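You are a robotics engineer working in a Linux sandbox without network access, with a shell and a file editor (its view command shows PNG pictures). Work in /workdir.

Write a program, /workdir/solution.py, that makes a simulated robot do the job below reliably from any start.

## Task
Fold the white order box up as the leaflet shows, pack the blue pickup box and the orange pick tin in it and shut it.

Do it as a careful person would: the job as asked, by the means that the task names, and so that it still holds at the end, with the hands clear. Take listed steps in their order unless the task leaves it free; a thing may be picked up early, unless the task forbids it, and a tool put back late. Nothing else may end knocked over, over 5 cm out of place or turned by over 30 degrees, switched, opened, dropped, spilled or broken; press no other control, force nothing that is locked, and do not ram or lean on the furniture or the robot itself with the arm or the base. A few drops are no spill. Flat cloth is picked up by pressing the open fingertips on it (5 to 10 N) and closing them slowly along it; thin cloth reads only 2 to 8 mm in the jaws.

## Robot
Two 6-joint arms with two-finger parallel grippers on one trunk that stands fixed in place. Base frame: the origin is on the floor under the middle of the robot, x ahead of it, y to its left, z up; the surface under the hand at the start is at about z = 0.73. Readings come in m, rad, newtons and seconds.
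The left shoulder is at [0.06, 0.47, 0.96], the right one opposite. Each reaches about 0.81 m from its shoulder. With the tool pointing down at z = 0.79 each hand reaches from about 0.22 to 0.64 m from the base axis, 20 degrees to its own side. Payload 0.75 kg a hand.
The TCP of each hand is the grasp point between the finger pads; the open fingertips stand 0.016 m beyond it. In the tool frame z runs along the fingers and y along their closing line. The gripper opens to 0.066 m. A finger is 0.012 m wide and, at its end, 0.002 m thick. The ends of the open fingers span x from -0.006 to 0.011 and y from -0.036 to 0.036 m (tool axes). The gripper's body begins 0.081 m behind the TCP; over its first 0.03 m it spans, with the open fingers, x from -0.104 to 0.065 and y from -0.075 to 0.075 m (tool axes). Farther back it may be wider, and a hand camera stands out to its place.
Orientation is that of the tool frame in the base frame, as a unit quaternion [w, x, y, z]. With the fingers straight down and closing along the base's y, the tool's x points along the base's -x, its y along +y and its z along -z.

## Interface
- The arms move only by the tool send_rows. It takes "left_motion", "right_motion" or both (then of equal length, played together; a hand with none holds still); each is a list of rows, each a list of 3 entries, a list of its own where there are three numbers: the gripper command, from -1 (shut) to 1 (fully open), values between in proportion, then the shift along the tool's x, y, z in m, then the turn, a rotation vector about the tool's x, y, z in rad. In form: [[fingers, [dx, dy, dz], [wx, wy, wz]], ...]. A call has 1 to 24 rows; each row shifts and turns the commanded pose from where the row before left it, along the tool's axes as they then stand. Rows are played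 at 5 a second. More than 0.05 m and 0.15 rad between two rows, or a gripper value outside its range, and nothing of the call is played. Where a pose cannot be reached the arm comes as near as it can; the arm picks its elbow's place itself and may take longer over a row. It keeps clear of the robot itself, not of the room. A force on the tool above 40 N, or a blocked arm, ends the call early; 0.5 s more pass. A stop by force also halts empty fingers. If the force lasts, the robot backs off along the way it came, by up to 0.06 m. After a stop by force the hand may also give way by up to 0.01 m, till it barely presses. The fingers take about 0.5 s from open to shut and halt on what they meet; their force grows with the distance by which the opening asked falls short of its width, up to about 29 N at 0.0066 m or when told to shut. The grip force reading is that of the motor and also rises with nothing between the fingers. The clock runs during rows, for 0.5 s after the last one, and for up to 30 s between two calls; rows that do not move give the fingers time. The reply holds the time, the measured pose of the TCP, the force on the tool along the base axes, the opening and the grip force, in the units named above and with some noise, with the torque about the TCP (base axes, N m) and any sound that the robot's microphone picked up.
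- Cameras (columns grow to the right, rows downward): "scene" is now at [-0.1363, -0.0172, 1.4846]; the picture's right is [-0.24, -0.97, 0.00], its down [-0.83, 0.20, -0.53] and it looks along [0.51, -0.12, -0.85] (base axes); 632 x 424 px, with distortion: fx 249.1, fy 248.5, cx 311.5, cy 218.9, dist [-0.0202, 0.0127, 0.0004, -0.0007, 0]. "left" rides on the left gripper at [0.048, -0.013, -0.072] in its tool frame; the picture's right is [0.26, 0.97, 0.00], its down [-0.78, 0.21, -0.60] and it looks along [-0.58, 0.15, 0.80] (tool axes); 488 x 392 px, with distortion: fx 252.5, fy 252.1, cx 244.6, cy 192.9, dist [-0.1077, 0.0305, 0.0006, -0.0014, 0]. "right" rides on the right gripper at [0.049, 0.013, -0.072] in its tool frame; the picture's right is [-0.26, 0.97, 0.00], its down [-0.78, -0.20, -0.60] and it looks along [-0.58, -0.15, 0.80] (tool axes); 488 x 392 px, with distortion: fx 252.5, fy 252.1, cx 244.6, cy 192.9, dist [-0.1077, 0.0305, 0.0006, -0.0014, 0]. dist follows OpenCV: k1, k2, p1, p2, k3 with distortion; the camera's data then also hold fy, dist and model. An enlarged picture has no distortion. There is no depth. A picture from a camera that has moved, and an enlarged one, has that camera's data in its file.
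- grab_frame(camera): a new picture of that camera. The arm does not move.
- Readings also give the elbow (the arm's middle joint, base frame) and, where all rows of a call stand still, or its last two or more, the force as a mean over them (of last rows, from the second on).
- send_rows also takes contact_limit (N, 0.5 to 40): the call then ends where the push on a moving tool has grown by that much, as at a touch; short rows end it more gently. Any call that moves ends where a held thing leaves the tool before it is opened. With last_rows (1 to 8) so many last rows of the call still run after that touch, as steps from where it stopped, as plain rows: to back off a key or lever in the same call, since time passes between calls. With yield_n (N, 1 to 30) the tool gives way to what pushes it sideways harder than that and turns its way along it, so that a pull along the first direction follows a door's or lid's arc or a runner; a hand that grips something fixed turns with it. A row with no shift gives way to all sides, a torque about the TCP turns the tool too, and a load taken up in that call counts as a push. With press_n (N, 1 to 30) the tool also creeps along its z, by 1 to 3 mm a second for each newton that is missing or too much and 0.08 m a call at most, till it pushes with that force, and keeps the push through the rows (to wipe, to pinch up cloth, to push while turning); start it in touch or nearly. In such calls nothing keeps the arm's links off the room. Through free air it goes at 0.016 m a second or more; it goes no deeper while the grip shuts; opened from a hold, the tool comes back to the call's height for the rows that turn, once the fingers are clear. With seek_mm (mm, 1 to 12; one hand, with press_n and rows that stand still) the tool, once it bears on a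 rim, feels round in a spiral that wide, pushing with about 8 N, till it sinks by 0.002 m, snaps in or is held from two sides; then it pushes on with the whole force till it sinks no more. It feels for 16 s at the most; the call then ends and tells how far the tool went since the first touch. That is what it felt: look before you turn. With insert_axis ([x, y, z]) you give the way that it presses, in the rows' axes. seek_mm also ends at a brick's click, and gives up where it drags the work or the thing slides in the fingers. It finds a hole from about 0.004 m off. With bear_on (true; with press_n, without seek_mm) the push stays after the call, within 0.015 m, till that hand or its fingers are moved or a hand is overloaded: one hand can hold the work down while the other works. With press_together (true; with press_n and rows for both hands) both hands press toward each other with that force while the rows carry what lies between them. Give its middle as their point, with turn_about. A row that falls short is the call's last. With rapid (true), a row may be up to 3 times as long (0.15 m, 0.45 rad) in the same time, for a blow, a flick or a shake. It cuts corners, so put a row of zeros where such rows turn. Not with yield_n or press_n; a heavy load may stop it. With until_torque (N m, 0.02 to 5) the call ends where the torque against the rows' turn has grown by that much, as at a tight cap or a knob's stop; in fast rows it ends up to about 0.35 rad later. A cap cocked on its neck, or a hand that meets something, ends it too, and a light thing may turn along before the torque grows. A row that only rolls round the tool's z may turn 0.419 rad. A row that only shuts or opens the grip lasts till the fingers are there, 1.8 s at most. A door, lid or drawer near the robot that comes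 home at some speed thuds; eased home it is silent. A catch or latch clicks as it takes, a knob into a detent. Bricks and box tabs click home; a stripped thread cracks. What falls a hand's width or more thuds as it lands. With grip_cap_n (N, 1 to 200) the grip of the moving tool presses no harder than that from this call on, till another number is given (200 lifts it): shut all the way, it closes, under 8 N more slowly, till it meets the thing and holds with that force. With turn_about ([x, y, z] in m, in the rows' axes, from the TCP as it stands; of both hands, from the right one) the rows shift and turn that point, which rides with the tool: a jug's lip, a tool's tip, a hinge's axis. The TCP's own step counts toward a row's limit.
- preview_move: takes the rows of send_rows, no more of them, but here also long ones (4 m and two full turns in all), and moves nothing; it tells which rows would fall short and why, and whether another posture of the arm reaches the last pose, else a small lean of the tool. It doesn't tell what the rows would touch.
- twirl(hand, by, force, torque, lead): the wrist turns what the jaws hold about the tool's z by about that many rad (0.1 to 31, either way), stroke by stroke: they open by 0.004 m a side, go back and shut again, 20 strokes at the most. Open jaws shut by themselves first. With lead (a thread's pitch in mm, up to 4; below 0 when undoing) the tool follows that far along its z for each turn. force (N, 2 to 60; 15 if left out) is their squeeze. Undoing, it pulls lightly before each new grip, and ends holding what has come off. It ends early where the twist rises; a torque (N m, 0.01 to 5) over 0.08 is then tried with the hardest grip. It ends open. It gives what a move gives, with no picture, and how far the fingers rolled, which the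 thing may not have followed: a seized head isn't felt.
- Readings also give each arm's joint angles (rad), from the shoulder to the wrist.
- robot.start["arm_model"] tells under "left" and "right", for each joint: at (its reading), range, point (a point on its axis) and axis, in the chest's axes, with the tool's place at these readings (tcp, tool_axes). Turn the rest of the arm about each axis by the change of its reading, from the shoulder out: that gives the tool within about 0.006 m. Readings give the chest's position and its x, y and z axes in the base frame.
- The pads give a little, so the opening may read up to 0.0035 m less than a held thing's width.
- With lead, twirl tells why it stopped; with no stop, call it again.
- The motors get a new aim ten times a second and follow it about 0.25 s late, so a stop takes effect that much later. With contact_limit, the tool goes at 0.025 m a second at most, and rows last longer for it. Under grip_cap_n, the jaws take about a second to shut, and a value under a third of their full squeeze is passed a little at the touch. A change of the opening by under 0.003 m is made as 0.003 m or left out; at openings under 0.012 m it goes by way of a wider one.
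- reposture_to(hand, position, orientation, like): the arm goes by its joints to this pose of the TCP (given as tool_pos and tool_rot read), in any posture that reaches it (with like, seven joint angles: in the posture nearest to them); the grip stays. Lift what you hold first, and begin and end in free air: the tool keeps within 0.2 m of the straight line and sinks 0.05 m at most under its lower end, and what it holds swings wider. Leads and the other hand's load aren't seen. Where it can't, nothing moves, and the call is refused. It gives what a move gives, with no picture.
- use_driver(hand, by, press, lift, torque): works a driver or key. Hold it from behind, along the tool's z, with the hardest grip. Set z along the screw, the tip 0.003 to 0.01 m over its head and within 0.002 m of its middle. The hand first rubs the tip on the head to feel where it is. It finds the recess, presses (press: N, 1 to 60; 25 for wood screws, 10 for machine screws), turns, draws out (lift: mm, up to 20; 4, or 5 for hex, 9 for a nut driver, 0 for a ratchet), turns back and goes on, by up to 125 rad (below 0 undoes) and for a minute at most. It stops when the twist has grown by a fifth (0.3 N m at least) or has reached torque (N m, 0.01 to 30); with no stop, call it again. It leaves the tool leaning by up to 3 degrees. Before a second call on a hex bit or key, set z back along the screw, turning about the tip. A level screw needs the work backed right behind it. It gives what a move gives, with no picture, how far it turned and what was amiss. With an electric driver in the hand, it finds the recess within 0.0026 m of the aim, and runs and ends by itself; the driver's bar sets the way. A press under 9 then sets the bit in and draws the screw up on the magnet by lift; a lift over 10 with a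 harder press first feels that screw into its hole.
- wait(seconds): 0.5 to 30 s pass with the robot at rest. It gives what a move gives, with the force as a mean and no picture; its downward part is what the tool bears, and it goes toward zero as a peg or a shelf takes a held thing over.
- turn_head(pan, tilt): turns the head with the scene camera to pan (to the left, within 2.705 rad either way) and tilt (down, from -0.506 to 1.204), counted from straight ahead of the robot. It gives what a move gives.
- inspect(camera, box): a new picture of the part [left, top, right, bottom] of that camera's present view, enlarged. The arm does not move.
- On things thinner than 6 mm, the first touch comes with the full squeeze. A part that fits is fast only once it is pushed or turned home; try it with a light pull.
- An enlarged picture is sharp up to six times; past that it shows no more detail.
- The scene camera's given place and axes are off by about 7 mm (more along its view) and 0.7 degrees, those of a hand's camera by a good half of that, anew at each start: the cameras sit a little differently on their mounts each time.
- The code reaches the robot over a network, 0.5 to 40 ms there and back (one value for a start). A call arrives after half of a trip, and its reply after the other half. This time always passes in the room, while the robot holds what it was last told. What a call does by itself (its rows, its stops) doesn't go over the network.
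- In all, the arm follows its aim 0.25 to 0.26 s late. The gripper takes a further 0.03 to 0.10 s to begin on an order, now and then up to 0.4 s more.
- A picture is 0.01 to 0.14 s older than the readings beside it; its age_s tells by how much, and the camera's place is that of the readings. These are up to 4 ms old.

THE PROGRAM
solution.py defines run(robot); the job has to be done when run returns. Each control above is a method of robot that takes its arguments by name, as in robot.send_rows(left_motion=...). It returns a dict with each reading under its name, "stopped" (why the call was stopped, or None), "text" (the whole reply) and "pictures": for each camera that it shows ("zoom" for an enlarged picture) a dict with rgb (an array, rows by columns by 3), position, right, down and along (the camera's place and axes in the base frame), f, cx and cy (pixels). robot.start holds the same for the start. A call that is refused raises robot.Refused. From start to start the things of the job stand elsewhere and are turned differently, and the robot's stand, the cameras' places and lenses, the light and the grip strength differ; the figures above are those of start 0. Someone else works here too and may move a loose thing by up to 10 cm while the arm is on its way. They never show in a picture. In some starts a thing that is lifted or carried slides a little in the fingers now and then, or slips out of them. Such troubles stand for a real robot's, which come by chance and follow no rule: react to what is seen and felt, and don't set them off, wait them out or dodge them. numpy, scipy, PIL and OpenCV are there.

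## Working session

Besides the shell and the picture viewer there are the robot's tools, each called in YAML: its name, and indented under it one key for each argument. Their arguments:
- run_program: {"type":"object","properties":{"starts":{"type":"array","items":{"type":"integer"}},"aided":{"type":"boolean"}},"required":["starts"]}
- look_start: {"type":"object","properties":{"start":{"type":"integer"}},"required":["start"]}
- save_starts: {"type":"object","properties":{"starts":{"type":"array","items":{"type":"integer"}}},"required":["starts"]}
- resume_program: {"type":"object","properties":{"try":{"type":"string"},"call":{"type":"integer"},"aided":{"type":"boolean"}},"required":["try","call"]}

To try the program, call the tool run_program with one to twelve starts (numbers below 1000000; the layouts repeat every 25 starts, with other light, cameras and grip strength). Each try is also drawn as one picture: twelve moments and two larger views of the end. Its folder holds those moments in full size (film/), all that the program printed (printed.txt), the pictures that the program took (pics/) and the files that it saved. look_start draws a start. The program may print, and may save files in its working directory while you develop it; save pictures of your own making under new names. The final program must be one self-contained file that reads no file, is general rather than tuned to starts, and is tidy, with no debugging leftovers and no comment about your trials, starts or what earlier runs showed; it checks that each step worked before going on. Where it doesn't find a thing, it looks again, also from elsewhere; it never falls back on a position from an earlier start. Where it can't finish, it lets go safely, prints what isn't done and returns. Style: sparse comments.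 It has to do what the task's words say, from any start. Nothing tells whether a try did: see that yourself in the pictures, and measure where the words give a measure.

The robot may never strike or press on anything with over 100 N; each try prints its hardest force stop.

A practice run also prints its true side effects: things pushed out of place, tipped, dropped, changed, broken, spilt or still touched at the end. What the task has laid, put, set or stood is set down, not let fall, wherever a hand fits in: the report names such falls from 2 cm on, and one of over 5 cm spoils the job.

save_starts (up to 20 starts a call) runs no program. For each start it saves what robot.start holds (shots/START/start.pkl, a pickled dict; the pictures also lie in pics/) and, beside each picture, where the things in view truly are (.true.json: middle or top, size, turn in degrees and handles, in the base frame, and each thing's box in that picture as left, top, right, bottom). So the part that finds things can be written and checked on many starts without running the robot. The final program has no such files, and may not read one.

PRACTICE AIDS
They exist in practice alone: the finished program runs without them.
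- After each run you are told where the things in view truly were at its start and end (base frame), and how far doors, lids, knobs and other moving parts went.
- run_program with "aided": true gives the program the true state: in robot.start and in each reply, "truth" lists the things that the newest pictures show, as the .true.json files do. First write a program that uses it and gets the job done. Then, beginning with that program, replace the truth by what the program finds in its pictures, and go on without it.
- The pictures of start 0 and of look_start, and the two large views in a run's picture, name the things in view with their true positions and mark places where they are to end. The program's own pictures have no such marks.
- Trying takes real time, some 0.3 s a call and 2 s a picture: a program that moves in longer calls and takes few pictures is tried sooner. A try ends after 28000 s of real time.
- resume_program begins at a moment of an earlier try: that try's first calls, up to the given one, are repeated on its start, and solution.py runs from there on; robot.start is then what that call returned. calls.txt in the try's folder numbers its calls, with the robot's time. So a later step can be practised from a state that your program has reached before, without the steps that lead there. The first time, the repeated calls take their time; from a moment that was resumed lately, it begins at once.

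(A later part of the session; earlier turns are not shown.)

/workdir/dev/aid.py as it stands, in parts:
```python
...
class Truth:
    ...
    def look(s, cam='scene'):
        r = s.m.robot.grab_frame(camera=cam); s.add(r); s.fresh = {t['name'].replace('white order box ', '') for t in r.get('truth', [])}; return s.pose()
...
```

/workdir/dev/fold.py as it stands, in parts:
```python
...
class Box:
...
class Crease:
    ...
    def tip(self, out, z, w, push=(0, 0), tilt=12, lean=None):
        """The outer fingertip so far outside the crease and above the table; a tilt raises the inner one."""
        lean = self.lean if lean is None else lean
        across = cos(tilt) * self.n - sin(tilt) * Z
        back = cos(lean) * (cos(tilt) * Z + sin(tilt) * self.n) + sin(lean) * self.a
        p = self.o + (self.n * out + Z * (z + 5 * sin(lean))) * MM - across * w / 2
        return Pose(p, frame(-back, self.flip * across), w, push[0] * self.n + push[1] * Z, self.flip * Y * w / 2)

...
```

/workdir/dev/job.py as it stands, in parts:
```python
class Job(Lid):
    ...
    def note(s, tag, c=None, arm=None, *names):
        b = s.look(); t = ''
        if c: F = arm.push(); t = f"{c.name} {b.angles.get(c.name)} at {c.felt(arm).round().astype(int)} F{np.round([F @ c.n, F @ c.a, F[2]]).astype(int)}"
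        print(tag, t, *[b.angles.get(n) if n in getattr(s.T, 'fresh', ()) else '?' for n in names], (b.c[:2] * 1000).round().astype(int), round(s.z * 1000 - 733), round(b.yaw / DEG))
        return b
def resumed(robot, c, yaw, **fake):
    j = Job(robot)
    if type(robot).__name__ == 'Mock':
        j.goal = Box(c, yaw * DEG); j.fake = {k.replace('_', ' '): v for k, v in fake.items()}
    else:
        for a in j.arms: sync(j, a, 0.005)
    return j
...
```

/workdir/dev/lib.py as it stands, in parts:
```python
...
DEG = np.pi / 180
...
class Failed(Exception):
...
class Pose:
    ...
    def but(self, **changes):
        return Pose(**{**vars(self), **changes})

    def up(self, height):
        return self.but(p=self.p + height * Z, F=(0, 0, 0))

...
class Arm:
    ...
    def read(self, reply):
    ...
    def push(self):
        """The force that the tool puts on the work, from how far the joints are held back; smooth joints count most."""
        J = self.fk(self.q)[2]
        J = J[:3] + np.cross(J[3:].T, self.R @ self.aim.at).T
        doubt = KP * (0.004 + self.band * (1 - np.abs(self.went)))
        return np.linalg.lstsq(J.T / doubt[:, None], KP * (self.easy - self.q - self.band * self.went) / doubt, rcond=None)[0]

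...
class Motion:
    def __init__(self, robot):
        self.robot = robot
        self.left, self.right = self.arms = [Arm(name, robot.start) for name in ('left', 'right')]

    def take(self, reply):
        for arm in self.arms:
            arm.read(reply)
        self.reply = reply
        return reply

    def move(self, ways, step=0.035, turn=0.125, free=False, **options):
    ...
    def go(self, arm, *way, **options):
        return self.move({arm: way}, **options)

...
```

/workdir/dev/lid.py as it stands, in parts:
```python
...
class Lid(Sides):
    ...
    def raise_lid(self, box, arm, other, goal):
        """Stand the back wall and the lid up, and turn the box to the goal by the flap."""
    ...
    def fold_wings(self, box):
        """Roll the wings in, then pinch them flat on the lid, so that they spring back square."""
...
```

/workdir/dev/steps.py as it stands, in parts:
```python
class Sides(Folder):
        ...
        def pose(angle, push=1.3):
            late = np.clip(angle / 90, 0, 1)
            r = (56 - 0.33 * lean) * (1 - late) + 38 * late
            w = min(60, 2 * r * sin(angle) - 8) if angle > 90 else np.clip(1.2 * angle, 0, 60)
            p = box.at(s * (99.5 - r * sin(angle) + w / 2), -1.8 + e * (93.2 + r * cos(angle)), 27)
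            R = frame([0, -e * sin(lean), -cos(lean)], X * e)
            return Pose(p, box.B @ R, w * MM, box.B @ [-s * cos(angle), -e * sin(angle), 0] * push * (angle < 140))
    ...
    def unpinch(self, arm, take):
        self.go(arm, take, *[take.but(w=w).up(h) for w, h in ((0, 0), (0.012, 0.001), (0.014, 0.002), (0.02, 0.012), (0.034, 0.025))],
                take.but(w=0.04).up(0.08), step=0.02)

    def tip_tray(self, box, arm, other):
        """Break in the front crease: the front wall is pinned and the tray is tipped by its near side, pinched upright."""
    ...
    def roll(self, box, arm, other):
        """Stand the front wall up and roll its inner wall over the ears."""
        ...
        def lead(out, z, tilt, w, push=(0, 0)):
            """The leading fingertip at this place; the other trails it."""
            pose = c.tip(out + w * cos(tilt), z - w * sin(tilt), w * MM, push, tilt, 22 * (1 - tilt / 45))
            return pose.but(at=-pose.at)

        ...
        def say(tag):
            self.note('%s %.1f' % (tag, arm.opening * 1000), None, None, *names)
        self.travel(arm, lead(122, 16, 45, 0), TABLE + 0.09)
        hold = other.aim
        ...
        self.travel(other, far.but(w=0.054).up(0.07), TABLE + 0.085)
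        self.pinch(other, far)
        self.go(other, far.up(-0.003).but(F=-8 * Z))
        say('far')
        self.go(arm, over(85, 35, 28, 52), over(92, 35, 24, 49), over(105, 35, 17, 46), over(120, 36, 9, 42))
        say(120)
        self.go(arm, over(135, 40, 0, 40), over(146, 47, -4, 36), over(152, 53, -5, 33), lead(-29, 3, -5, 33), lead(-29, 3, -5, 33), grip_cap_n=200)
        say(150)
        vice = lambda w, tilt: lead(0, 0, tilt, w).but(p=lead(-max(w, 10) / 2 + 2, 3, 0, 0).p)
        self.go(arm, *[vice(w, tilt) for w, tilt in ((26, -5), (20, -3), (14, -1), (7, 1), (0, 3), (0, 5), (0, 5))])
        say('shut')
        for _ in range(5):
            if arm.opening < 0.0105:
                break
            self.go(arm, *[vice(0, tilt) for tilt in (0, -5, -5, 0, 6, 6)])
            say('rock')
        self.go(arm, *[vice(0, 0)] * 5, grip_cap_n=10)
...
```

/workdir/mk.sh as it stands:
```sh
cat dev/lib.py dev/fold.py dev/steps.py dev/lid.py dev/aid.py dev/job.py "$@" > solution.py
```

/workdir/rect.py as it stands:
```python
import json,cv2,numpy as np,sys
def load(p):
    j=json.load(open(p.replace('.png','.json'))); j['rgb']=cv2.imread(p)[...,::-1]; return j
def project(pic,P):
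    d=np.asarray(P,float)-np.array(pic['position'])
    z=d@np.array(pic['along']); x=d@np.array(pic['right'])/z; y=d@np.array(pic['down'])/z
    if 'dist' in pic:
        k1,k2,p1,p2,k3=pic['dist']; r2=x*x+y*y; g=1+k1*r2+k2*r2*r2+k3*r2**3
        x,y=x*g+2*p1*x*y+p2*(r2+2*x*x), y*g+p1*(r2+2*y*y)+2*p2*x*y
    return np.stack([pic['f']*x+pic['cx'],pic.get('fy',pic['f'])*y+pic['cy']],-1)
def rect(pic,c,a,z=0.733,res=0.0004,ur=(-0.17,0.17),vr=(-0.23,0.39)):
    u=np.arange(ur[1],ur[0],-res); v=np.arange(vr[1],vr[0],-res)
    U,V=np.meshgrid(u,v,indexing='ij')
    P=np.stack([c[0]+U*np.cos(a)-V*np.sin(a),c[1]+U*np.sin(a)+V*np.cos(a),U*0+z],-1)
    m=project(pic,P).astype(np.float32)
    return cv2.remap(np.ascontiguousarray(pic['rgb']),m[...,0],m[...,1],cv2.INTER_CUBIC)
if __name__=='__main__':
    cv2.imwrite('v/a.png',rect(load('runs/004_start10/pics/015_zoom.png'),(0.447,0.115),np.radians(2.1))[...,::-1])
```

```bash
cd /workdir; ls v | head -50; cat mock.py mont.py top.py
```

```text
a.png
all.png
b.png
l0.png
m.png
s0.png
import sys,pickle,json,runpy,copy,numpy as np
sys.path.insert(0,'dev'); import lib
SEEN=set()
import traceback
def where(): return [f'{f.name}:{f.lineno}' for f in traceback.extract_stack() if 'solution' in f.filename and f.name not in('move','go','against','run','travel')]
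DENSE=np.array([[x,y,z] for xs,y0,zs in (((-22,0,22),75,(-97,-124)),((48,65),22,(-86,-108)),((-50,-77,-104),30,(-121,-156)),((-35,0,35),35,(-150,-183,-216,-250)),((-15,15),20,(-40,)),((0,),2,(0,))) for x in xs for y in np.linspace(-y0,y0,2+y0//20) for z in zs])/1000
class Mock:
    class Refused(Exception): pass
    def __init__(s,n):
        s.start=pickle.load(open(f'shots/{n}/start.pkl','rb')); T={}
        for c in ['scene','left','right']:
            for x in json.load(open(f'shots/{n}/pics/000_{c}.true.json'))['things']: T[x['name']]=x
        s.start['truth']=list(T.values()); s.r=copy.deepcopy(s.start); s.A={h:lib.Arm(h,s.start) for h in('left','right')}; s.n=0
        for a in s.A.values(): a.c=(a.tip-0.016*a.R[:,2],a.R)
    def send_rows(s,**kw):
        s.n+=1
        for i in range(max(len(v) for k,v in kw.items() if 'motion' in k)):
            for h,a in s.A.items():
                if h+'_motion' not in kw: continue
                p,R=a.c; g,d,w=kw[h+'_motion'][i]
                if np.linalg.norm(d)>0.05 or np.linalg.norm(w)>0.15: print('TOOFAR',h,s.n,np.round(d,3),np.round(w,3))
                p=p+R@d; R=R@lib.rotv(w); s.r[h+'_opening']=(g+1)*0.033
                P=lib.Pose(p+0.016*R[:,2],R); q,re=a.ik(P.p,P.R)
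                if (a.room([P])<-0.15 and (re>0.6 or q[1]>1.2 or q[4]<0.15 or re<0.59)) and (h,s.n) not in SEEN:
                    SEEN.add((h,s.n)); hull=P.p+lib.HULL@P.R.T
                    print('UNREACH',h,s.n,where(),p.round(3),'reach %.3f plate %.3f'%(re,np.maximum(hull[:,0]-0.205,hull[:,2]-0.84).min()),q.round(1))
                a.c=(p,R); s.r[h+'_tool_pos']=list(p); s.r[h+'_tool_rot']=list(np.roll(lib.Rot.from_matrix(R).as_quat(),1))
            A,B=[a.c[0]+(DENSE+[0,0,0.016])@a.c[1].T for a in s.A.values()]
            gap=np.linalg.norm(A[:,None]-B[None],axis=2).min()
            if gap<0.03 and ('g',s.n) not in SEEN: SEEN.add(('g',s.n)); print('UNR HANDS',s.n,where(),round(gap,3))
        return dict(s.r, text="")
    def preview_move(s,**kw): return {"text":"ok"}
    def __getattr__(s,k):
        def f(**kw):
            r=copy.copy(s.r); r['pictures']=dict(r['pictures'],zoom=r['pictures']['scene']); return r
        return f
Mock.dummy=1
runpy.run_path('solution.py')['run'](Mock(int(sys.argv[1])))
import sys,glob,cv2,numpy as np
d=sorted(glob.glob('runs/*'))[-1] if sys.argv[1]=='last' else glob.glob('runs/%s*'%sys.argv[1])[0]
pat=sys.argv[2] if len(sys.argv)>2 else 'zoom'
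f=sorted(x for x in glob.glob(d+'/pics/*.png') if any(p in x.split('/')[-1] for p in pat.split(',')) and '000_' not in x)
if len(sys.argv)>3: f=eval('f['+sys.argv[3]+']')
W=int(sys.argv[4]) if len(sys.argv)>4 else 520
ims=[]
for x in f:
    im=cv2.imread(x); im=cv2.resize(im,(W,int(W*0.7)),interpolation=cv2.INTER_AREA); im=(255*(im/255.)**0.8).astype(np.uint8)
    cv2.putText(im,x.split('/')[-1][:-4],(4,16),0,0.5,(0,255,255),1); ims.append(im)
n=min(len(ims),1600//W if len(ims)!=4 else 2)
while len(ims)%n: ims.append(ims[0]*0)
cv2.imwrite('v/m.png',np.vstack([np.hstack(ims[i:i+n]) for i in range(0,len(ims),n)])); print(d,len(f))
import sys,cv2,numpy as np,json
from rect import load,project
ims=[]
for n in eval(sys.argv[1]):
    pic=load(f'shots/{n}/pics/000_scene.png'); res=0.004
    x=np.arange(0.9,0.1,-res); y=np.arange(0.8,-0.55,-res); X,Y=np.meshgrid(x,y,indexing='ij')
    m=project(pic,np.stack([X,Y,X*0+0.73],-1)).astype(np.float32)
    im=cv2.remap(np.ascontiguousarray(pic['rgb'][...,::-1]),m[...,0],m[...,1],cv2.INTER_LINEAR); im=(255*(im/255.)**0.7).astype(np.uint8)
    px=lambda a,b:(int((0.8-b)/res),int((0.9-a)/res))
    cv2.rectangle(im,px(0.542,0.47),px(0.258,-0.105),(0,0,255),1)
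    cv2.putText(im,str(n),(3,14),0,0.5,(0,255,255),1); ims.append(im)
while len(ims)%5: ims.append(ims[0]*0)
cv2.imwrite('v/m.png',np.vstack([np.hstack(ims[i:i+5]) for i in range(0,len(ims),5)]))
```

View /workdir/start0/pics/000_scene.png

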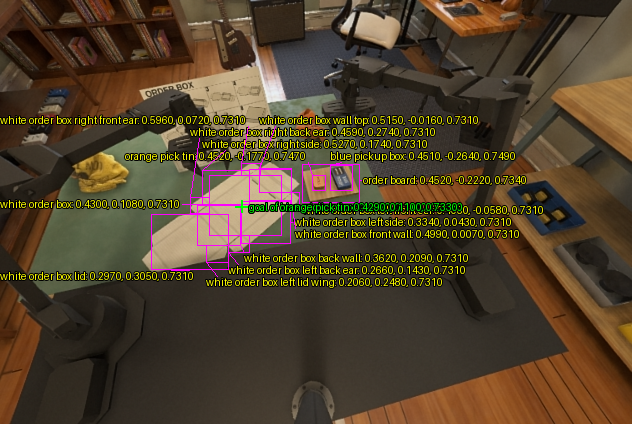

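```bash
cd /workdir; tail -22 dev/steps_051.py; for r in 051 055 056 057; do echo == $r; cut -c1-170 runs/${r}_start10/printed.txt | tail -32; done
```

```text
            say(tag)
        self.unpinch(other, near)
        say('let go')
        self.travel(other, far.but(w=0.054).up(0.07), TABLE + 0.085)
        self.pinch(other, far)
        self.go(other, far.up(-0.003).but(F=-8 * Z))
        say('far')
        for tag, way in ((120, [over(85, 35, 28, 52), over(92, 35, 24, 49), over(105, 35, 17, 46), over(120, 36, 9, 42)]), (150, [over(135, 38, 2, 37), over(150, 40, -1, 30), over(158, 41, -2, 26)]),
                         (165, [over(165, 42, -2, 20, 0)] * 2), (172, [over(172, 42, -2, 14, 0)] * 2), (180, [over(180, 42, -2, 6, 0), over(180, 42, -2, 0, 0), over(180, 42, -2, 0, 0)])):
            self.go(arm, *way, **({'grip_cap_n': 200} if tag == 150 else {}))
            say(tag)
        self.go(arm, *[arm.aim] * 5, grip_cap_n=10)
        say('relax')
        self.go(arm, *[arm.aim.up(-0.003).but(F=-20 * Z)] * 3)
        say('down')
        self.go(arm, arm.aim.up(0.003), grip_cap_n=200)
        self.zoom(box, -60, 110)
        self.go(arm, *[arm.aim.but(w=0.03)] * 3)
        say('open')
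        self.go(arm, arm.aim.up(0.06), step=0.02)
        self.unpinch(other, far)
        say('rolled'); self.zoom(box, -60, 110)
== 051
gripped 8.9  92.0 -0.0 [402 103] 0 3
tipped  92.0 39.0 -2.8 [405  80] 63 2
under front wall 7.6 at [97  3] F[0 0 0] 1.3 0.0 92.0 66.6 88.3 73.1 [404 104] 0 2
    0.0 26.1 3.7 11.5 []
90 front wall 79.6 at [ 1 82] F[-6 -2 -7] 8.6 7.3 92.0 66.5 89.1 84.9 [405 105] 0 3
    0.0 25.7 3.9 12.2 []
75 front wall 90.2 at [ 6 27] F[-2 -3 -9] 64.3 14.0 92.0 76.5 89.6 121.4 [405 105] 0 3
    56.5 2.4 3.7 11.5 []
let go front wall 90.3 at [ 6 26] F[-3 -2 -9] 67.1 12.9 91.6 77.9 89.8 123.2 [406 105] 0 2
    56.5 2.2 38.2 0.0 []
far front wall 90.3 at [ 8 21] F[-5 -3 -8] 78.7 10.2 88.8 91.5 89.9 89.8 [403 102] 0 4
    56.3 1.5 3.0 14.8 []
120 front wall 88.3 at [ 8 20] F[ 0 -1 -2] 97.5 42.6 90.1 91.5 89.6 89.6 [403 102] 0 4
    41.8 1.2 3.0 14.2 []
150 front wall 88.8 at [-1 14] F[ 0 -2 -1] 97.4 61.6 90.1 91.5 89.5 89.6 [403 101] 0 4
    26.2 1.2 3.0 14.3 []
165 front wall 88.7 at [-1 14] F[ 0 -3  0] 85.5 78.8 88.9 91.5 89.5 89.6 [403 101] 0 4
    21.3 7.5 3.0 14.0 []
172 front wall 90.3 at [-2 14] F[-2 -4  0] 71.6 99.4 88.2 91.5 91.1 89.8 [403 101] 0 4
    15.4 12.1 3.0 13.9 []
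180 front wall 90.4 at [-3 14] F[-5 -5 -4] 70.8 109.3 88.3 91.5 89.9 89.9 [404 102] 0 4
    8.5 20.5 3.0 14.4 []
relax front wall 90.4 at [-3 14] F[-5 -5 -3] 70.9 109.2 88.4 91.5 89.9 89.9 [404 102] 0 4
    8.5 20.9 3.2 14.3 []
down front wall 90.4 at [-3 11] F[ -2  -2 -17] 79.5 101.0 88.8 91.5 89.9 89.9 [404 102] 0 4
    8.5 20.4 3.2 14.6 ['heard: click, click']
open front wall 89.5 at [ 6 13] F[2 1 7] 79.5 99.5 88.8 91.5 89.6 89.6 [404 102] 0 4
    29.5 0.1 3.0 14.5 []
rolled front wall 89.5 at [ 8 65] F[-1 -1  5] 79.5 99.5 88.8 91.5 89.6 89.6 [399 101] 0 4
    29.5 0.0 40.6 0.1 []
== 055
    0.0 26.3 4.0 12.6 []
75 front wall 90.1 at [ 6 28] F[-1 -1 -6] 63.1 13.8 92.0 75.8 89.6 119.9 [399  94] 0 1
    56.5 2.8 4.0 12.4 []
let go front wall 90.5 at [ 6 28] F[-3 -1 -8] 65.8 12.3 88.1 77.0 90.2 121.9 [400  94] 0 0
    56.5 2.6 40.6 0.0 []
far front wall 90.1 at [ 8 23] F[-3 -2 -7] 76.5 10.2 88.6 91.5 89.7 89.7 [397  92] 0 1
    56.3 1.1 3.0 14.5 []
120 front wall 88.3 at [ 8 22] F[ 0 -1 -2] 97.5 41.8 90.1 91.5 89.8 89.7 [397  92] 0 1
    42.3 1.4 3.0 14.5 []
150 front wall 88.7 at [-1  9] F[ 1 -2  4] 96.9 58.0 90.0 91.5 89.5 89.6 [397  92] 0 1
    32.9 0.0 3.0 14.5 []
shut front wall 89.9 at [-4  6] F[ 0 -2 -2] 70.0 110.1 88.3 91.7 89.6 89.6 [398  92] 0 2
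    8.9 33.4 3.0 14.8 []
seat front wall 90.5 at [-2  8] F[-1 -3 -2] 71.0 109.1 88.4 91.5 90.0 89.9 [398  90] 0 2
    9.0 33.4 2.9 14.4 []
relax front wall 89.9 at [-2  7] F[-2 -3 -4] 72.2 107.9 88.4 91.5 89.6 89.6 [398  90] 0 2
    8.9 9.2 2.9 14.2 []
down front wall 89.8 at [-3  5] F[  0  -2 -15] 78.5 101.9 88.7 91.5 89.6 89.6 [398  90] 0 2
    8.9 9.6 2.9 14.3 []
open front wall 89.6 at [12  6] F[-1 -1  1] 78.4 100.6 88.6 91.5 89.6 89.6 [398  90] 0 3
    30.3 0.0 2.9 14.0 []
rolled front wall 89.6 at [15 60] F[-2 -2  2] 78.4 100.6 88.6 88.7 89.6 89.6 [394  90] 0 3
    30.3 0.1 40.6 0.0 []
front 8.3  78.8 101.6 [394  83] 0 3
tipped  0.0 -3.0 0.0 [394  78] 20 3
gripped 10.3  0.0 5.7 0.4 [395  80] 0 3
A 2.2  0.0 66.8 -1.5 [391  79] 0 5
B 2.2  0.0 105.3 6.0 [391  79] 0 5
C 2.9  14.8 27.2 107.2 [388  84] 4 4
D 2.2  14.8 58.5 61.8 [388  85] 2 4
turned  15.9 61.0 59.9 [354  69] 0 -89
free  9.1 45.1 53.4 [354  69] 0 -90
== 056
front 8.3  78.9 101.5 [395  86] 0 3
tipped  ? -3.9 0.0 [396  80] 22 3
gripped 2.9  ? 6.0 9.7 [397  82] 0 3
   heard: click, click
A 2.2 [ 3. 11. -5.]  ? 71.2 -2.2 [392  83] 0 5
B 2.2 [1. 3. 3.]  ? 94.2 3.8 [392  83] 0 5
D 2.2 [-1.  1. -1.]  ? 75.0 1.0 [392  83] 0 5
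turned  21.1 79.6 -6.2 [355  24] 0 -89
taken 2.2 [ 0. -0. -2.]  19.3 76.4 0.9 -0.1 [341  25] 0 -90
rolled 3.2 [-5. -1. -0.]  13.7 75.3 117.0 5.8 [323  -6] 1 -83
free 30.3 [ 0.  1. -2.]  16.2 78.7 61.6 3.7 [332  13] 1 -85
round 56.3 [-19.  14.  -6.]  17.4 77.4 61.7 4.9 [341   1] 0 -85
pinched 0.0 [ 0.  2. -3.]  18.6 77.1 61.5 5.4 [331   9] 1 -83
taken 1.8 [ 1.  2. -2.]  18.6 77.1 61.5 5.4 [331   9] 1 -83
rolled 1.9 [-5. -5. -0.]  14.4 79.2 61.5 131.3 [334 -10] 0 -84
free 29.8 [-2.  0.  1.]  21.9 63.1 61.5 67.4 [321 -23] 0 -77
round 56.3 [ 1.  0. -1.]  21.7 57.8 61.5 67.3 [310 -33] 0 -76
pinched 2.9 [-1.  1.  0.]  21.8 74.6 61.5 15.5 [335   9] 0 -82
left wing  21.2 75.5 61.5 10.7 -1.3 [335  22] 0 -86
flap  23.9 72.4 61.4 3.6 87.2 [355  34] 3 -92
right wing  23.4 69.7 61.4 22.8 49.4 [352  32] 2 -90
free  13.0 37.3 61.4 22.8 43.1 [350   4] 0 -11
== 057
gripped 11.7  87.8 -0.0 [398  93] 0 1
tipped  92.0 39.0 -2.8 [398  70] 62 1
under 0.0  1.3 0.0 92.0 69.8 88.3 88.7 [398  93] 0 1
90 0.0  8.4 7.1 92.0 69.8 89.1 88.7 [399  95] 0 1
75 56.5  62.5 13.8 92.0 75.4 89.6 119.3 [399  95] 0 1
let go 56.4  65.7 12.1 90.2 76.8 90.5 121.6 [401  94] 0 0
far 56.3  76.2 9.6 88.6 91.5 89.7 89.7 [397  92] 0 2
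120 42.1  97.5 39.1 90.0 91.5 89.6 89.6 [397  92] 0 2
150 32.9  96.7 57.6 90.0 91.5 89.5 89.6 [397  92] 0 2
shut 8.7  69.1 111.0 88.3 91.7 89.6 89.6 [398  92] 0 2
down 8.9  69.9 110.1 88.3 91.7 89.6 89.6 [398  90] 0 3
pressed 8.5  69.1 110.9 88.3 91.7 89.6 89.6 [395  87] 0 3
rolled 8.5  68.8 111.2 88.3 91.7 89.6 89.6 [389  88] 32 3
front 1.8  35.6 46.0 [383 142] 1 4
gripped 22.3 21.2  -0.0 0.0 0.2 [385 137] 1 4
A 0.0 [-3.  3. -4.]  -0.0 0.0 ? [385 137] 1 4
B 0.0 [-3.  2. -1.]  -0.0 0.0 ? [385 138] 1 4
D 0.0 [-1.  1.  1.]  -0.0 0.0 ? [385 138] 1 4
turned  -0.0 ? ? [389  89] 0 8
centred  -0.0 ? ? [389  89] 0 8
taken [(0, [1, 0, -1]), (0, [-4, -5, -5])]  -0.0 ? ? 1.3 [389  89] 0 8
(60, 60) [(0, [-3, -2, -3]), (0, [0, -6, -7])]  -0.0 0.0 ? ? [389  89] 0 8
(142, 45) [(0, [-2, -3, -5]), (0, [-1, -6, -5])]  -0.0 0.0 ? ? [389  89] 0 8
(70, 70) [(0, [-1, -1, -2]), (0, [0, -6, -7])]  -0.0 0.0 ? ? [389  89] 0 8
(60, 142) [(0, [0, -2, -2]), (0, [-1, -6, -9])]  -0.0 0.0 ? ? [389  89] 0 8
(68, 68) [(0, [-3, -3, -3]), (0, [-2, -6, -5])]  -0.0 0.0 ? ? [389  89] 0 8
free [(30, [-2, -3, -5]), (30, [-1, -4, -5])]  -0.0 ? ? 1.3 [389  89] 0 8
FAILED right hand would fall short: row 12, 13, 14, 15, 16, 17, 18, 19, 20, 21, 22, 23, 24 (row 12: joint 5 at its end (1 is at the shoulder); short by 0.005 m and 0.07 r
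```

```bash
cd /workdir
python - <<'E'
s=open('dev/steps.py').read()
a=s.index("        vice = lambda w, tilt:")
s=s[:a]+'''        vice = lambda w, tilt, z: lead(0, 0, tilt, w).but(p=lead(-max(w, 10) / 2 + 2, z, 0, 0).p)
        self.clicks = 0
        self.go(arm, *[vice(w, tilt, 3) for w, tilt in ((26, -5), (20, -3), (14, -1), (7, 1), (0, 3), (0, 5), (0, 5))])
        for z in (3, 9, 14, 6, 12):
            if z > 3:
                self.go(arm, *[vice(14, 0, h) for h in (3, 3, 3, z, z)])
                self.go(arm, *[vice(0, tilt, z) for tilt in (0, 2, 4, 4)], grip_cap_n=200)
            say('shut')
            for _ in range(4):
                if arm.opening < 0.0105:
                    break
                self.go(arm, *[vice(0, tilt, z) for tilt in (0, -5, -5, 0, 6, 6)])
                say('rock')
            self.go(arm, *[vice(0, 0, z)] * 4, grip_cap_n=10)
            self.go(arm, *[vice(0, -2, z - 3).but(F=-20 * Z)] * 3, vice(0, 0, z - 3))
            say('down')
            if self.clicks:
                break
        else:
            raise Failed('the tabs of the front wall did not click in')
        self.release(arm, vice(0, 0, z), 0.026)
        self.go(arm, arm.aim.up(0.07))
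        self.unpinch(other, far)
        say('rolled')
'''
open('dev/steps.py','w').write(s)
s=open('dev/lib.py').read()
s=s.replace('''        self.reply = reply
        return reply
''','''        self.clicks += sum(line.count('click') for line in reply['text'].splitlines() if 'heard' in line)
        return reply
''').replace('''        self.robot = robot
''','''        self.robot, self.clicks = robot, 0
''')
s+='''
    def release(self, arm, pose, w):
        for _ in range(3):
            self.go(arm, *[pose.but(w=w)] * 2, grip_cap_n=200)
            if arm.opening > w - 0.004:
                return
        raise Failed(f'the {arm.name} jaws did not open')
'''
open('dev/lib.py','w').write(s)
E
cat > dev/i5.py <<'E'
@guarded
def run(robot):
    j = resumed(robot, (0.395, 0.089), 0, left_side=72, right_side=72)
    box = j.look()
    j.tip_tray(box, j.left, j.right)
    j.roll(box, j.right, j.left)
    face = Box((0.34, 0.01), -90 * DEG)
    box = j.look(); j.goal = face
    j.raise_lid(box, j.left, j.right, face)
    if abs(j.look().yaw / DEG + 90) > 20: raise Failed('not turned')
    j.fold_wings(face)
E
sed -i 's/return dict(s.r, text="")/return dict(s.r, text="heard: click")/' mock.py
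sh mk.sh dev/i5.py; python mock.py 10 | cut -c1-200 | grep -E "UNR|TOO|Err|FAIL"
```

```text
UNR HANDS 16 ['roll:458'] 0.026
UNR HANDS 30 ['raise_lid:527'] 0.022
UNR HANDS 31 ['raise_lid:527'] 0.028
UNR HANDS 44 ['fold_wings:572', 'both:554'] 0.029
UNR HANDS 46 ['fold_wings:572', 'both:554'] 0.029
```

resume_program:
  try: "054_start10"
  call: 164
  aided: true

```text
start 10: the program ran to its end; ended at 215 s after 92 calls; force stops 0; side effects: wj box is still touched; wj box front is still touched; wj box inner is still touched; wj box right side is still touched; picture: runs/058_start10/film.png
truly, at the start (base frame, m): white order box middle [0.447, 0.113, 0.731], turned 2.0 degrees; blue pickup box middle [0.499, -0.257, 0.749], turned -179.0 degrees; white order box inside top [0.447, 0.115, 0.733], turned 2.0 degrees; orange pick tin middle [0.501, -0.17, 0.747], turned 173.0 degrees; white order box left side middle [0.33, 0.109, 0.731], turned to 0.0 degrees (shut 90.0, open 0.0); white order box inner wall middle [0.453, -0.065, 0.731], turned to 0.0 degrees (shut 90.0, open 0.0); order board middle [0.5, -0.215, 0.734], turned 178.0 degrees; white order box wall top middle [0.452, -0.037, 0.731], turned to -0.0 degrees (shut 90.0, open 0.0); white order box left front ear middle [0.335, -0.013, 0.731], turned to -0.0 degrees (shut 90.0, open 0.0); white order box left back ear middle [0.326, 0.23, 0.731], turned to 0.0 degrees (shut 90.0, open 0.0); white order box front wall middle [0.451, -0.009, 0.731], turned to -0.0 degrees (shut 90.0, open 0.0); white order box back wall middle [0.443, 0.235, 0.731], turned to -0.0 degrees (shut 90.0, open 0.0); white order box right front ear middle [0.568, -0.005, 0.731], turned to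 -0.0 degrees (shut 90.0, open 0.0); white order box left lid wing middle [0.332, 0.351, 0.731], turned to 0.0 degrees (shut 90.0, open 0.0); white order box right side middle [0.564, 0.117, 0.731], turned to 0.0 degrees (shut 90.0, open 0.0); white order box lid middle [0.438, 0.351, 0.731], turned to 0.0 degrees (shut 90.0, open 0.0)
truly, at the end (base frame, m): white order box middle [0.398, 0.086, 0.732], turned 4.0 degrees; blue pickup box middle [0.499, -0.257, 0.749], turned -179.0 degrees; white order box inside top [0.398, 0.087, 0.733], turned 4.0 degrees; orange pick tin middle [0.501, -0.17, 0.747], turned 173.0 degrees; white order box right side middle [0.488, 0.091, 0.757], turned to 91.7 degrees (shut 90.0, open 0.0); white order box front wall middle [0.404, -0.011, 0.757], turned to 90.0 degrees (shut 90.0, open 0.0); white order box inner wall middle [0.403, -0.004, 0.759], turned to 110.4 degrees (shut 90.0, open 0.0); white order box left front ear middle [0.341, -0.011, 0.757], turned to 89.6 degrees (shut 90.0, open 0.0); white order box wall top middle [0.404, -0.007, 0.783], turned to 69.6 degrees (shut 90.0, open 0.0); white order box right back ear middle [0.454, 0.183, 0.756], turned to 88.5 degrees (shut 90.0, open 0.0); white order box right front ear middle [0.465, -0.004, 0.756], turned to 89.6 degrees (shut 90.0, open 0.0); white order box left side middle [0.306, 0.08, 0.757], turned to 88.3 degrees (shut 90.0, open 0.0); white order box back wall middle [0.39, 0.207, 0.732], turned to 0.0 degrees (shut 90.0, open 0.0); white order box left back ear middle [0.328, 0.176, 0.757], turned to 87.6 degrees (shut 90.0, open 0.0); white order box right lid wing middle [0.489, 0.334, 0.732], turned to 1.3 degrees (shut 90.0, open 0.0); white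 order box lid middle [0.383, 0.323, 0.732], turned to -0.0 degrees (shut 90.0, open 0.0)
truly, parts that move: white order box left side turns from 90 (shut) to 0 (open) degrees: 0 at the start, 0 to 92 on the way, 88.3 at the end; white order box inner wall turns from 90 (shut) to 0 (open) degrees: 0 at the start, 0 to 111.5 on the way, 110.4 at the end; white order box wall top turns from 90 (shut) to 0 (open) degrees: -0 at the start, -0 to 97.7 on the way, 69.6 at the end; white order box left front ear turns from 90 (shut) to 0 (open) degrees: -0 at the start, -0 to 90.2 on the way, 89.6 at the end; white order box left back ear turns from 90 (shut) to 0 (open) degrees: 0 at the start, 0 to 88 on the way, 87.6 at the end; white order box front wall turns from 90 (shut) to 0 (open) degrees: -0 at the start, -0.1 to 90.5 on the way, 90 at the end; white order box back wall turns from 90 (shut) to 0 (open) degrees: -0 at the start, -2.8 to -0 on the way, 0 at the end; white order box right front ear turns from 90 (shut) to 0 (open) degrees: -0 at the start, -0 to 122.3 on the way, 89.6 at the end
gripped 7.9  90.9 -0.0 [397  93] 0 1
tipped  92.0 38.2 -2.8 [398  70] 63 0
under 0.0  1.3 0.0 92.0 69.8 88.3 88.7 [398  93] 0 0
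90 0.0  7.9 6.7 92.0 69.8 89.3 88.7 [399  94] 0 1
75 56.4  63.7 13.6 92.0 76.0 89.6 120.4 [399  94] 0 1
let go 56.4  65.9 12.1 88.1 77.0 90.2 121.8 [400  94] 0 0
far 56.1  76.4 10.4 88.6 91.5 89.7 89.7 [398  92] 0 1
120 41.8  97.7 40.9 90.0 91.5 89.5 89.6 [398  92] 0 2
150 33.1  96.7 58.1 90.0 91.5 89.5 89.6 [398  92] 0 2
shut 8.7  68.9 111.2 88.3 91.7 89.6 89.6 [398  92] 0 2
down 8.9  69.8 110.2 88.3 91.7 89.6 89.6 [398  90] 0 3
shut 8.5  69.0 111.1 88.3 91.7 89.6 89.6 [398  89] 1 3
down 8.9  69.7 110.4 88.3 91.7 89.6 89.6 [397  88] 0 3
shut 8.5  68.6 111.5 88.3 91.7 89.6 89.6 [397  88] 0 3
down 9.0  69.6 110.4 88.3 91.7 89.6 89.6 [397  87] 0 4
shut 8.5  69.0 111.1 88.3 91.7 89.6 89.6 [398  88] 0 3
down 8.9  69.6 110.4 88.3 91.7 89.6 89.6 [398  88] 0 4
shut 8.5  68.8 111.2 88.3 91.7 89.6 89.6 [398  88] 0 4
down 9.0  69.6 110.4 88.3 91.7 89.6 89.6 [398  87] 0 4
FAILED the tabs of the front wall did not click in ['run:657']
```

```bash
cd /workdir; grep -n "say(150)" -A22 runs/055_start10/solution.py | cut -c1-220; python - <<'E'
import json
T=json.load(open('shots/10/pics/000_scene.true.json'))['things']
for t in T:
    if 'inner' in t['name'] or 'wall top' in t['name'] or 'inside' in t['name'] or t['name']=='white order box' or 'front wall' in t['name']: print(t)
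E
ls runs/058_start10 runs/058_start10/pics | head -40; tail -30 runs/058_start10/calls.txt | cut -c1-200
```

```text
449:        say(150)
450-        vice = lambda w, tilt: lead(0, 0, tilt, w).but(p=lead(-max(w, 10) / 2 + 2, 3, 0, 0).p)
451-        self.go(arm, *[vice(w, tilt) for w, tilt in ((26, -5), (20, -3), (14, -1), (7, 1), (0, 3), (0, 5), (0, 5))])
452-        say('shut')
453-        for _ in range(5):
454-            if arm.opening < 0.0105:
455-                break
456-            self.go(arm, *[vice(0, tilt) for tilt in (0, -5, -5, 0, 6, 6)])
457-            say('rock')
458-        self.go(arm, *[vice(0, tilt) for tilt in (0, -5, -7, -7)])
459-        say('seat')
460-        self.go(arm, *[vice(0, 0)] * 5, grip_cap_n=10)
461-        say('relax')
462-        self.go(arm, *[arm.aim.up(-0.003).but(F=-15 * Z)] * 3)
463-        say('down')
464-        self.go(arm, arm.aim.up(0.005), grip_cap_n=200)
465-        self.go(arm, *[arm.aim.but(w=0.03)] * 3)
466-        say('open')
467-        self.go(arm, arm.aim.up(0.06), step=0.02)
468-        self.unpinch(other, far)
469-        say('rolled'); self.zoom(box, -60, 110)
470-def chain(back, lid, s, out=0.0):
471-    """Where a point of the lid is (v, z): so far along it from its crease, and so far off its inner face."""
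{'name': 'white order box', 'centre': [0.447, 0.113, 0.731], 'size': [0.183, 0.193, 0.003], 'yaw': 2.0, 'tilt': 0, 'foot_top_z': [0.73, 0.733], 'box': [275, 162, 332, 205]}
{'name': 'white order box inside', 'top': [0.447, 0.115, 0.733], 'size': [0.156, 0.156], 'yaw': 2.0}
{'name': 'white order box inner wall', 'centre': [0.453, -0.065, 0.731], 'handles': [[0.454, -0.081, 0.731]], 'moves': 'turns', 'axis': [-1.0, -0.04, 0.0], 'pivot': [0.453, -0.04, 0.731], 'now': 0.0, 'shut_open': [90.0, 0.0], 'box': [344, 167, 359, 206]}
{'name': 'white order box wall top', 'centre': [0.452, -0.037, 0.731], 'moves': 'turns', 'axis': [-1.0, -0.04, 0.0], 'pivot': [0.452, -0.033, 0.731], 'now': -0.0, 'shut_open': [90.0, 0.0], 'box': [343, 167, 346, 206]}
{'name': 'white order box front wall', 'centre': [0.451, -0.009, 0.731], 'moves': 'turns', 'axis': [-1.0, -0.04, 0.0], 'pivot': [0.451, 0.017, 0.731], 'now': -0.0, 'shut_open': [90.0, 0.0], 'box': [328, 165, 344, 206]}
runs/058_start10:
calls.txt
film
film.png
pics
printed.txt
solution.py

runs/058_start10/pics:
189_zoom.json
189_zoom.png
192_scene.json
192_scene.png
200_scene.json
200_scene.png
203_scene.json
203_scene.png
213_scene.json
213_scene.png
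216_scene.json
216_scene.png
219_scene.json
219_scene.png
222_scene.json
222_scene.png
229_scene.json
229_scene.png
232_scene.json
232_scene.png
235_scene.json
235_scene.png
238_scene.json
238_scene.png
243_scene.json
243_scene.png
248_scene.json
248_scene.png
253_scene.json
253_scene.png
258_scene.json
227 193.0 s preview_move
228 194.6 s send_rows
229 194.6 s preview_move
230 195.9 s send_rows
231 196.0 s grab_frame
232 196.0 s preview_move
233 197.4 s send_rows
234 197.4 s preview_move
235 200.3 s send_rows
236 200.4 s grab_frame
237 200.4 s preview_move
238 202.0 s send_rows
239 202.0 s preview_move
240 203.5 s send_rows
241 203.6 s grab_frame
242 203.6 s preview_move
243 204.9 s send_rows
244 205.0 s preview_move
245 208.0 s send_rows
246 208.1 s grab_frame
247 208.1 s preview_move
248 209.6 s send_rows
249 209.7 s preview_move
250 211.0 s send_rows
251 211.0 s grab_frame
252 211.1 s preview_move
253 212.4 s send_rows
254 212.5 s preview_move
255 215.4 s send_rows
256 215.4 s grab_frame
```

```bash
cd /workdir; python - <<'E'
s=open('dev/steps.py').read()
s=s.replace("""self.note('%s %.1f' % (tag, arm.opening * 1000), None, None, *names)
        self.travel""","""self.note('%s w%.1f N%.0f z%.1f Fz%.0f' % (tag, arm.opening * 1000, arm.squeeze, arm.tip[2] * 1000 - 730, arm.push()[2]), None, None, 'front wall', *names[:4])
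        self.travel""")
a=s.index("        for z in (3, 9, 14, 6, 12):"); b=s.index("        self.release(arm, vice")
s=s[:a]+'''        say('shut')
        for z in (12, 20):
            self.release(arm, vice(0, 0, 3), 0.015); say('open')
            self.go(arm, *[vice(15, 0, z)] * 2); say('up')
            self.go(arm, *[vice(0, 0, z)] * 8, grip_cap_n=10); say('shut')
            if arm.opening > 0.0105:
                self.go(arm, *[vice(0, tilt, z) for tilt in (0, 2, 4, 4)], grip_cap_n=200); say('hard')
                self.go(arm, *[vice(0, 0, z)] * 4, grip_cap_n=10); say('soft')
            self.go(arm, *[vice(0, -2, z - 3).but(F=-20 * Z)] * 3); say('down')
            self.go(arm, *[vice(0, -7, z - 6).but(F=-20 * Z)] * 3); say('down')
            if self.clicks:
                break
        else:
            raise Failed('the tabs of the front wall did not click in')
'''+s[b:]
open('dev/steps.py','w').write(s)
E
sh mk.sh dev/i5.py; python mock.py 10 | cut -c1-200 | grep -E "UNR|TOO|Err|FAIL"
```

```text
UNR HANDS 16 ['roll:458'] 0.026
UNR HANDS 33 ['raise_lid:524'] 0.022
UNR HANDS 34 ['raise_lid:524'] 0.028
UNR HANDS 47 ['fold_wings:569', 'both:551'] 0.029
UNR HANDS 49 ['fold_wings:569', 'both:551'] 0.029
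```

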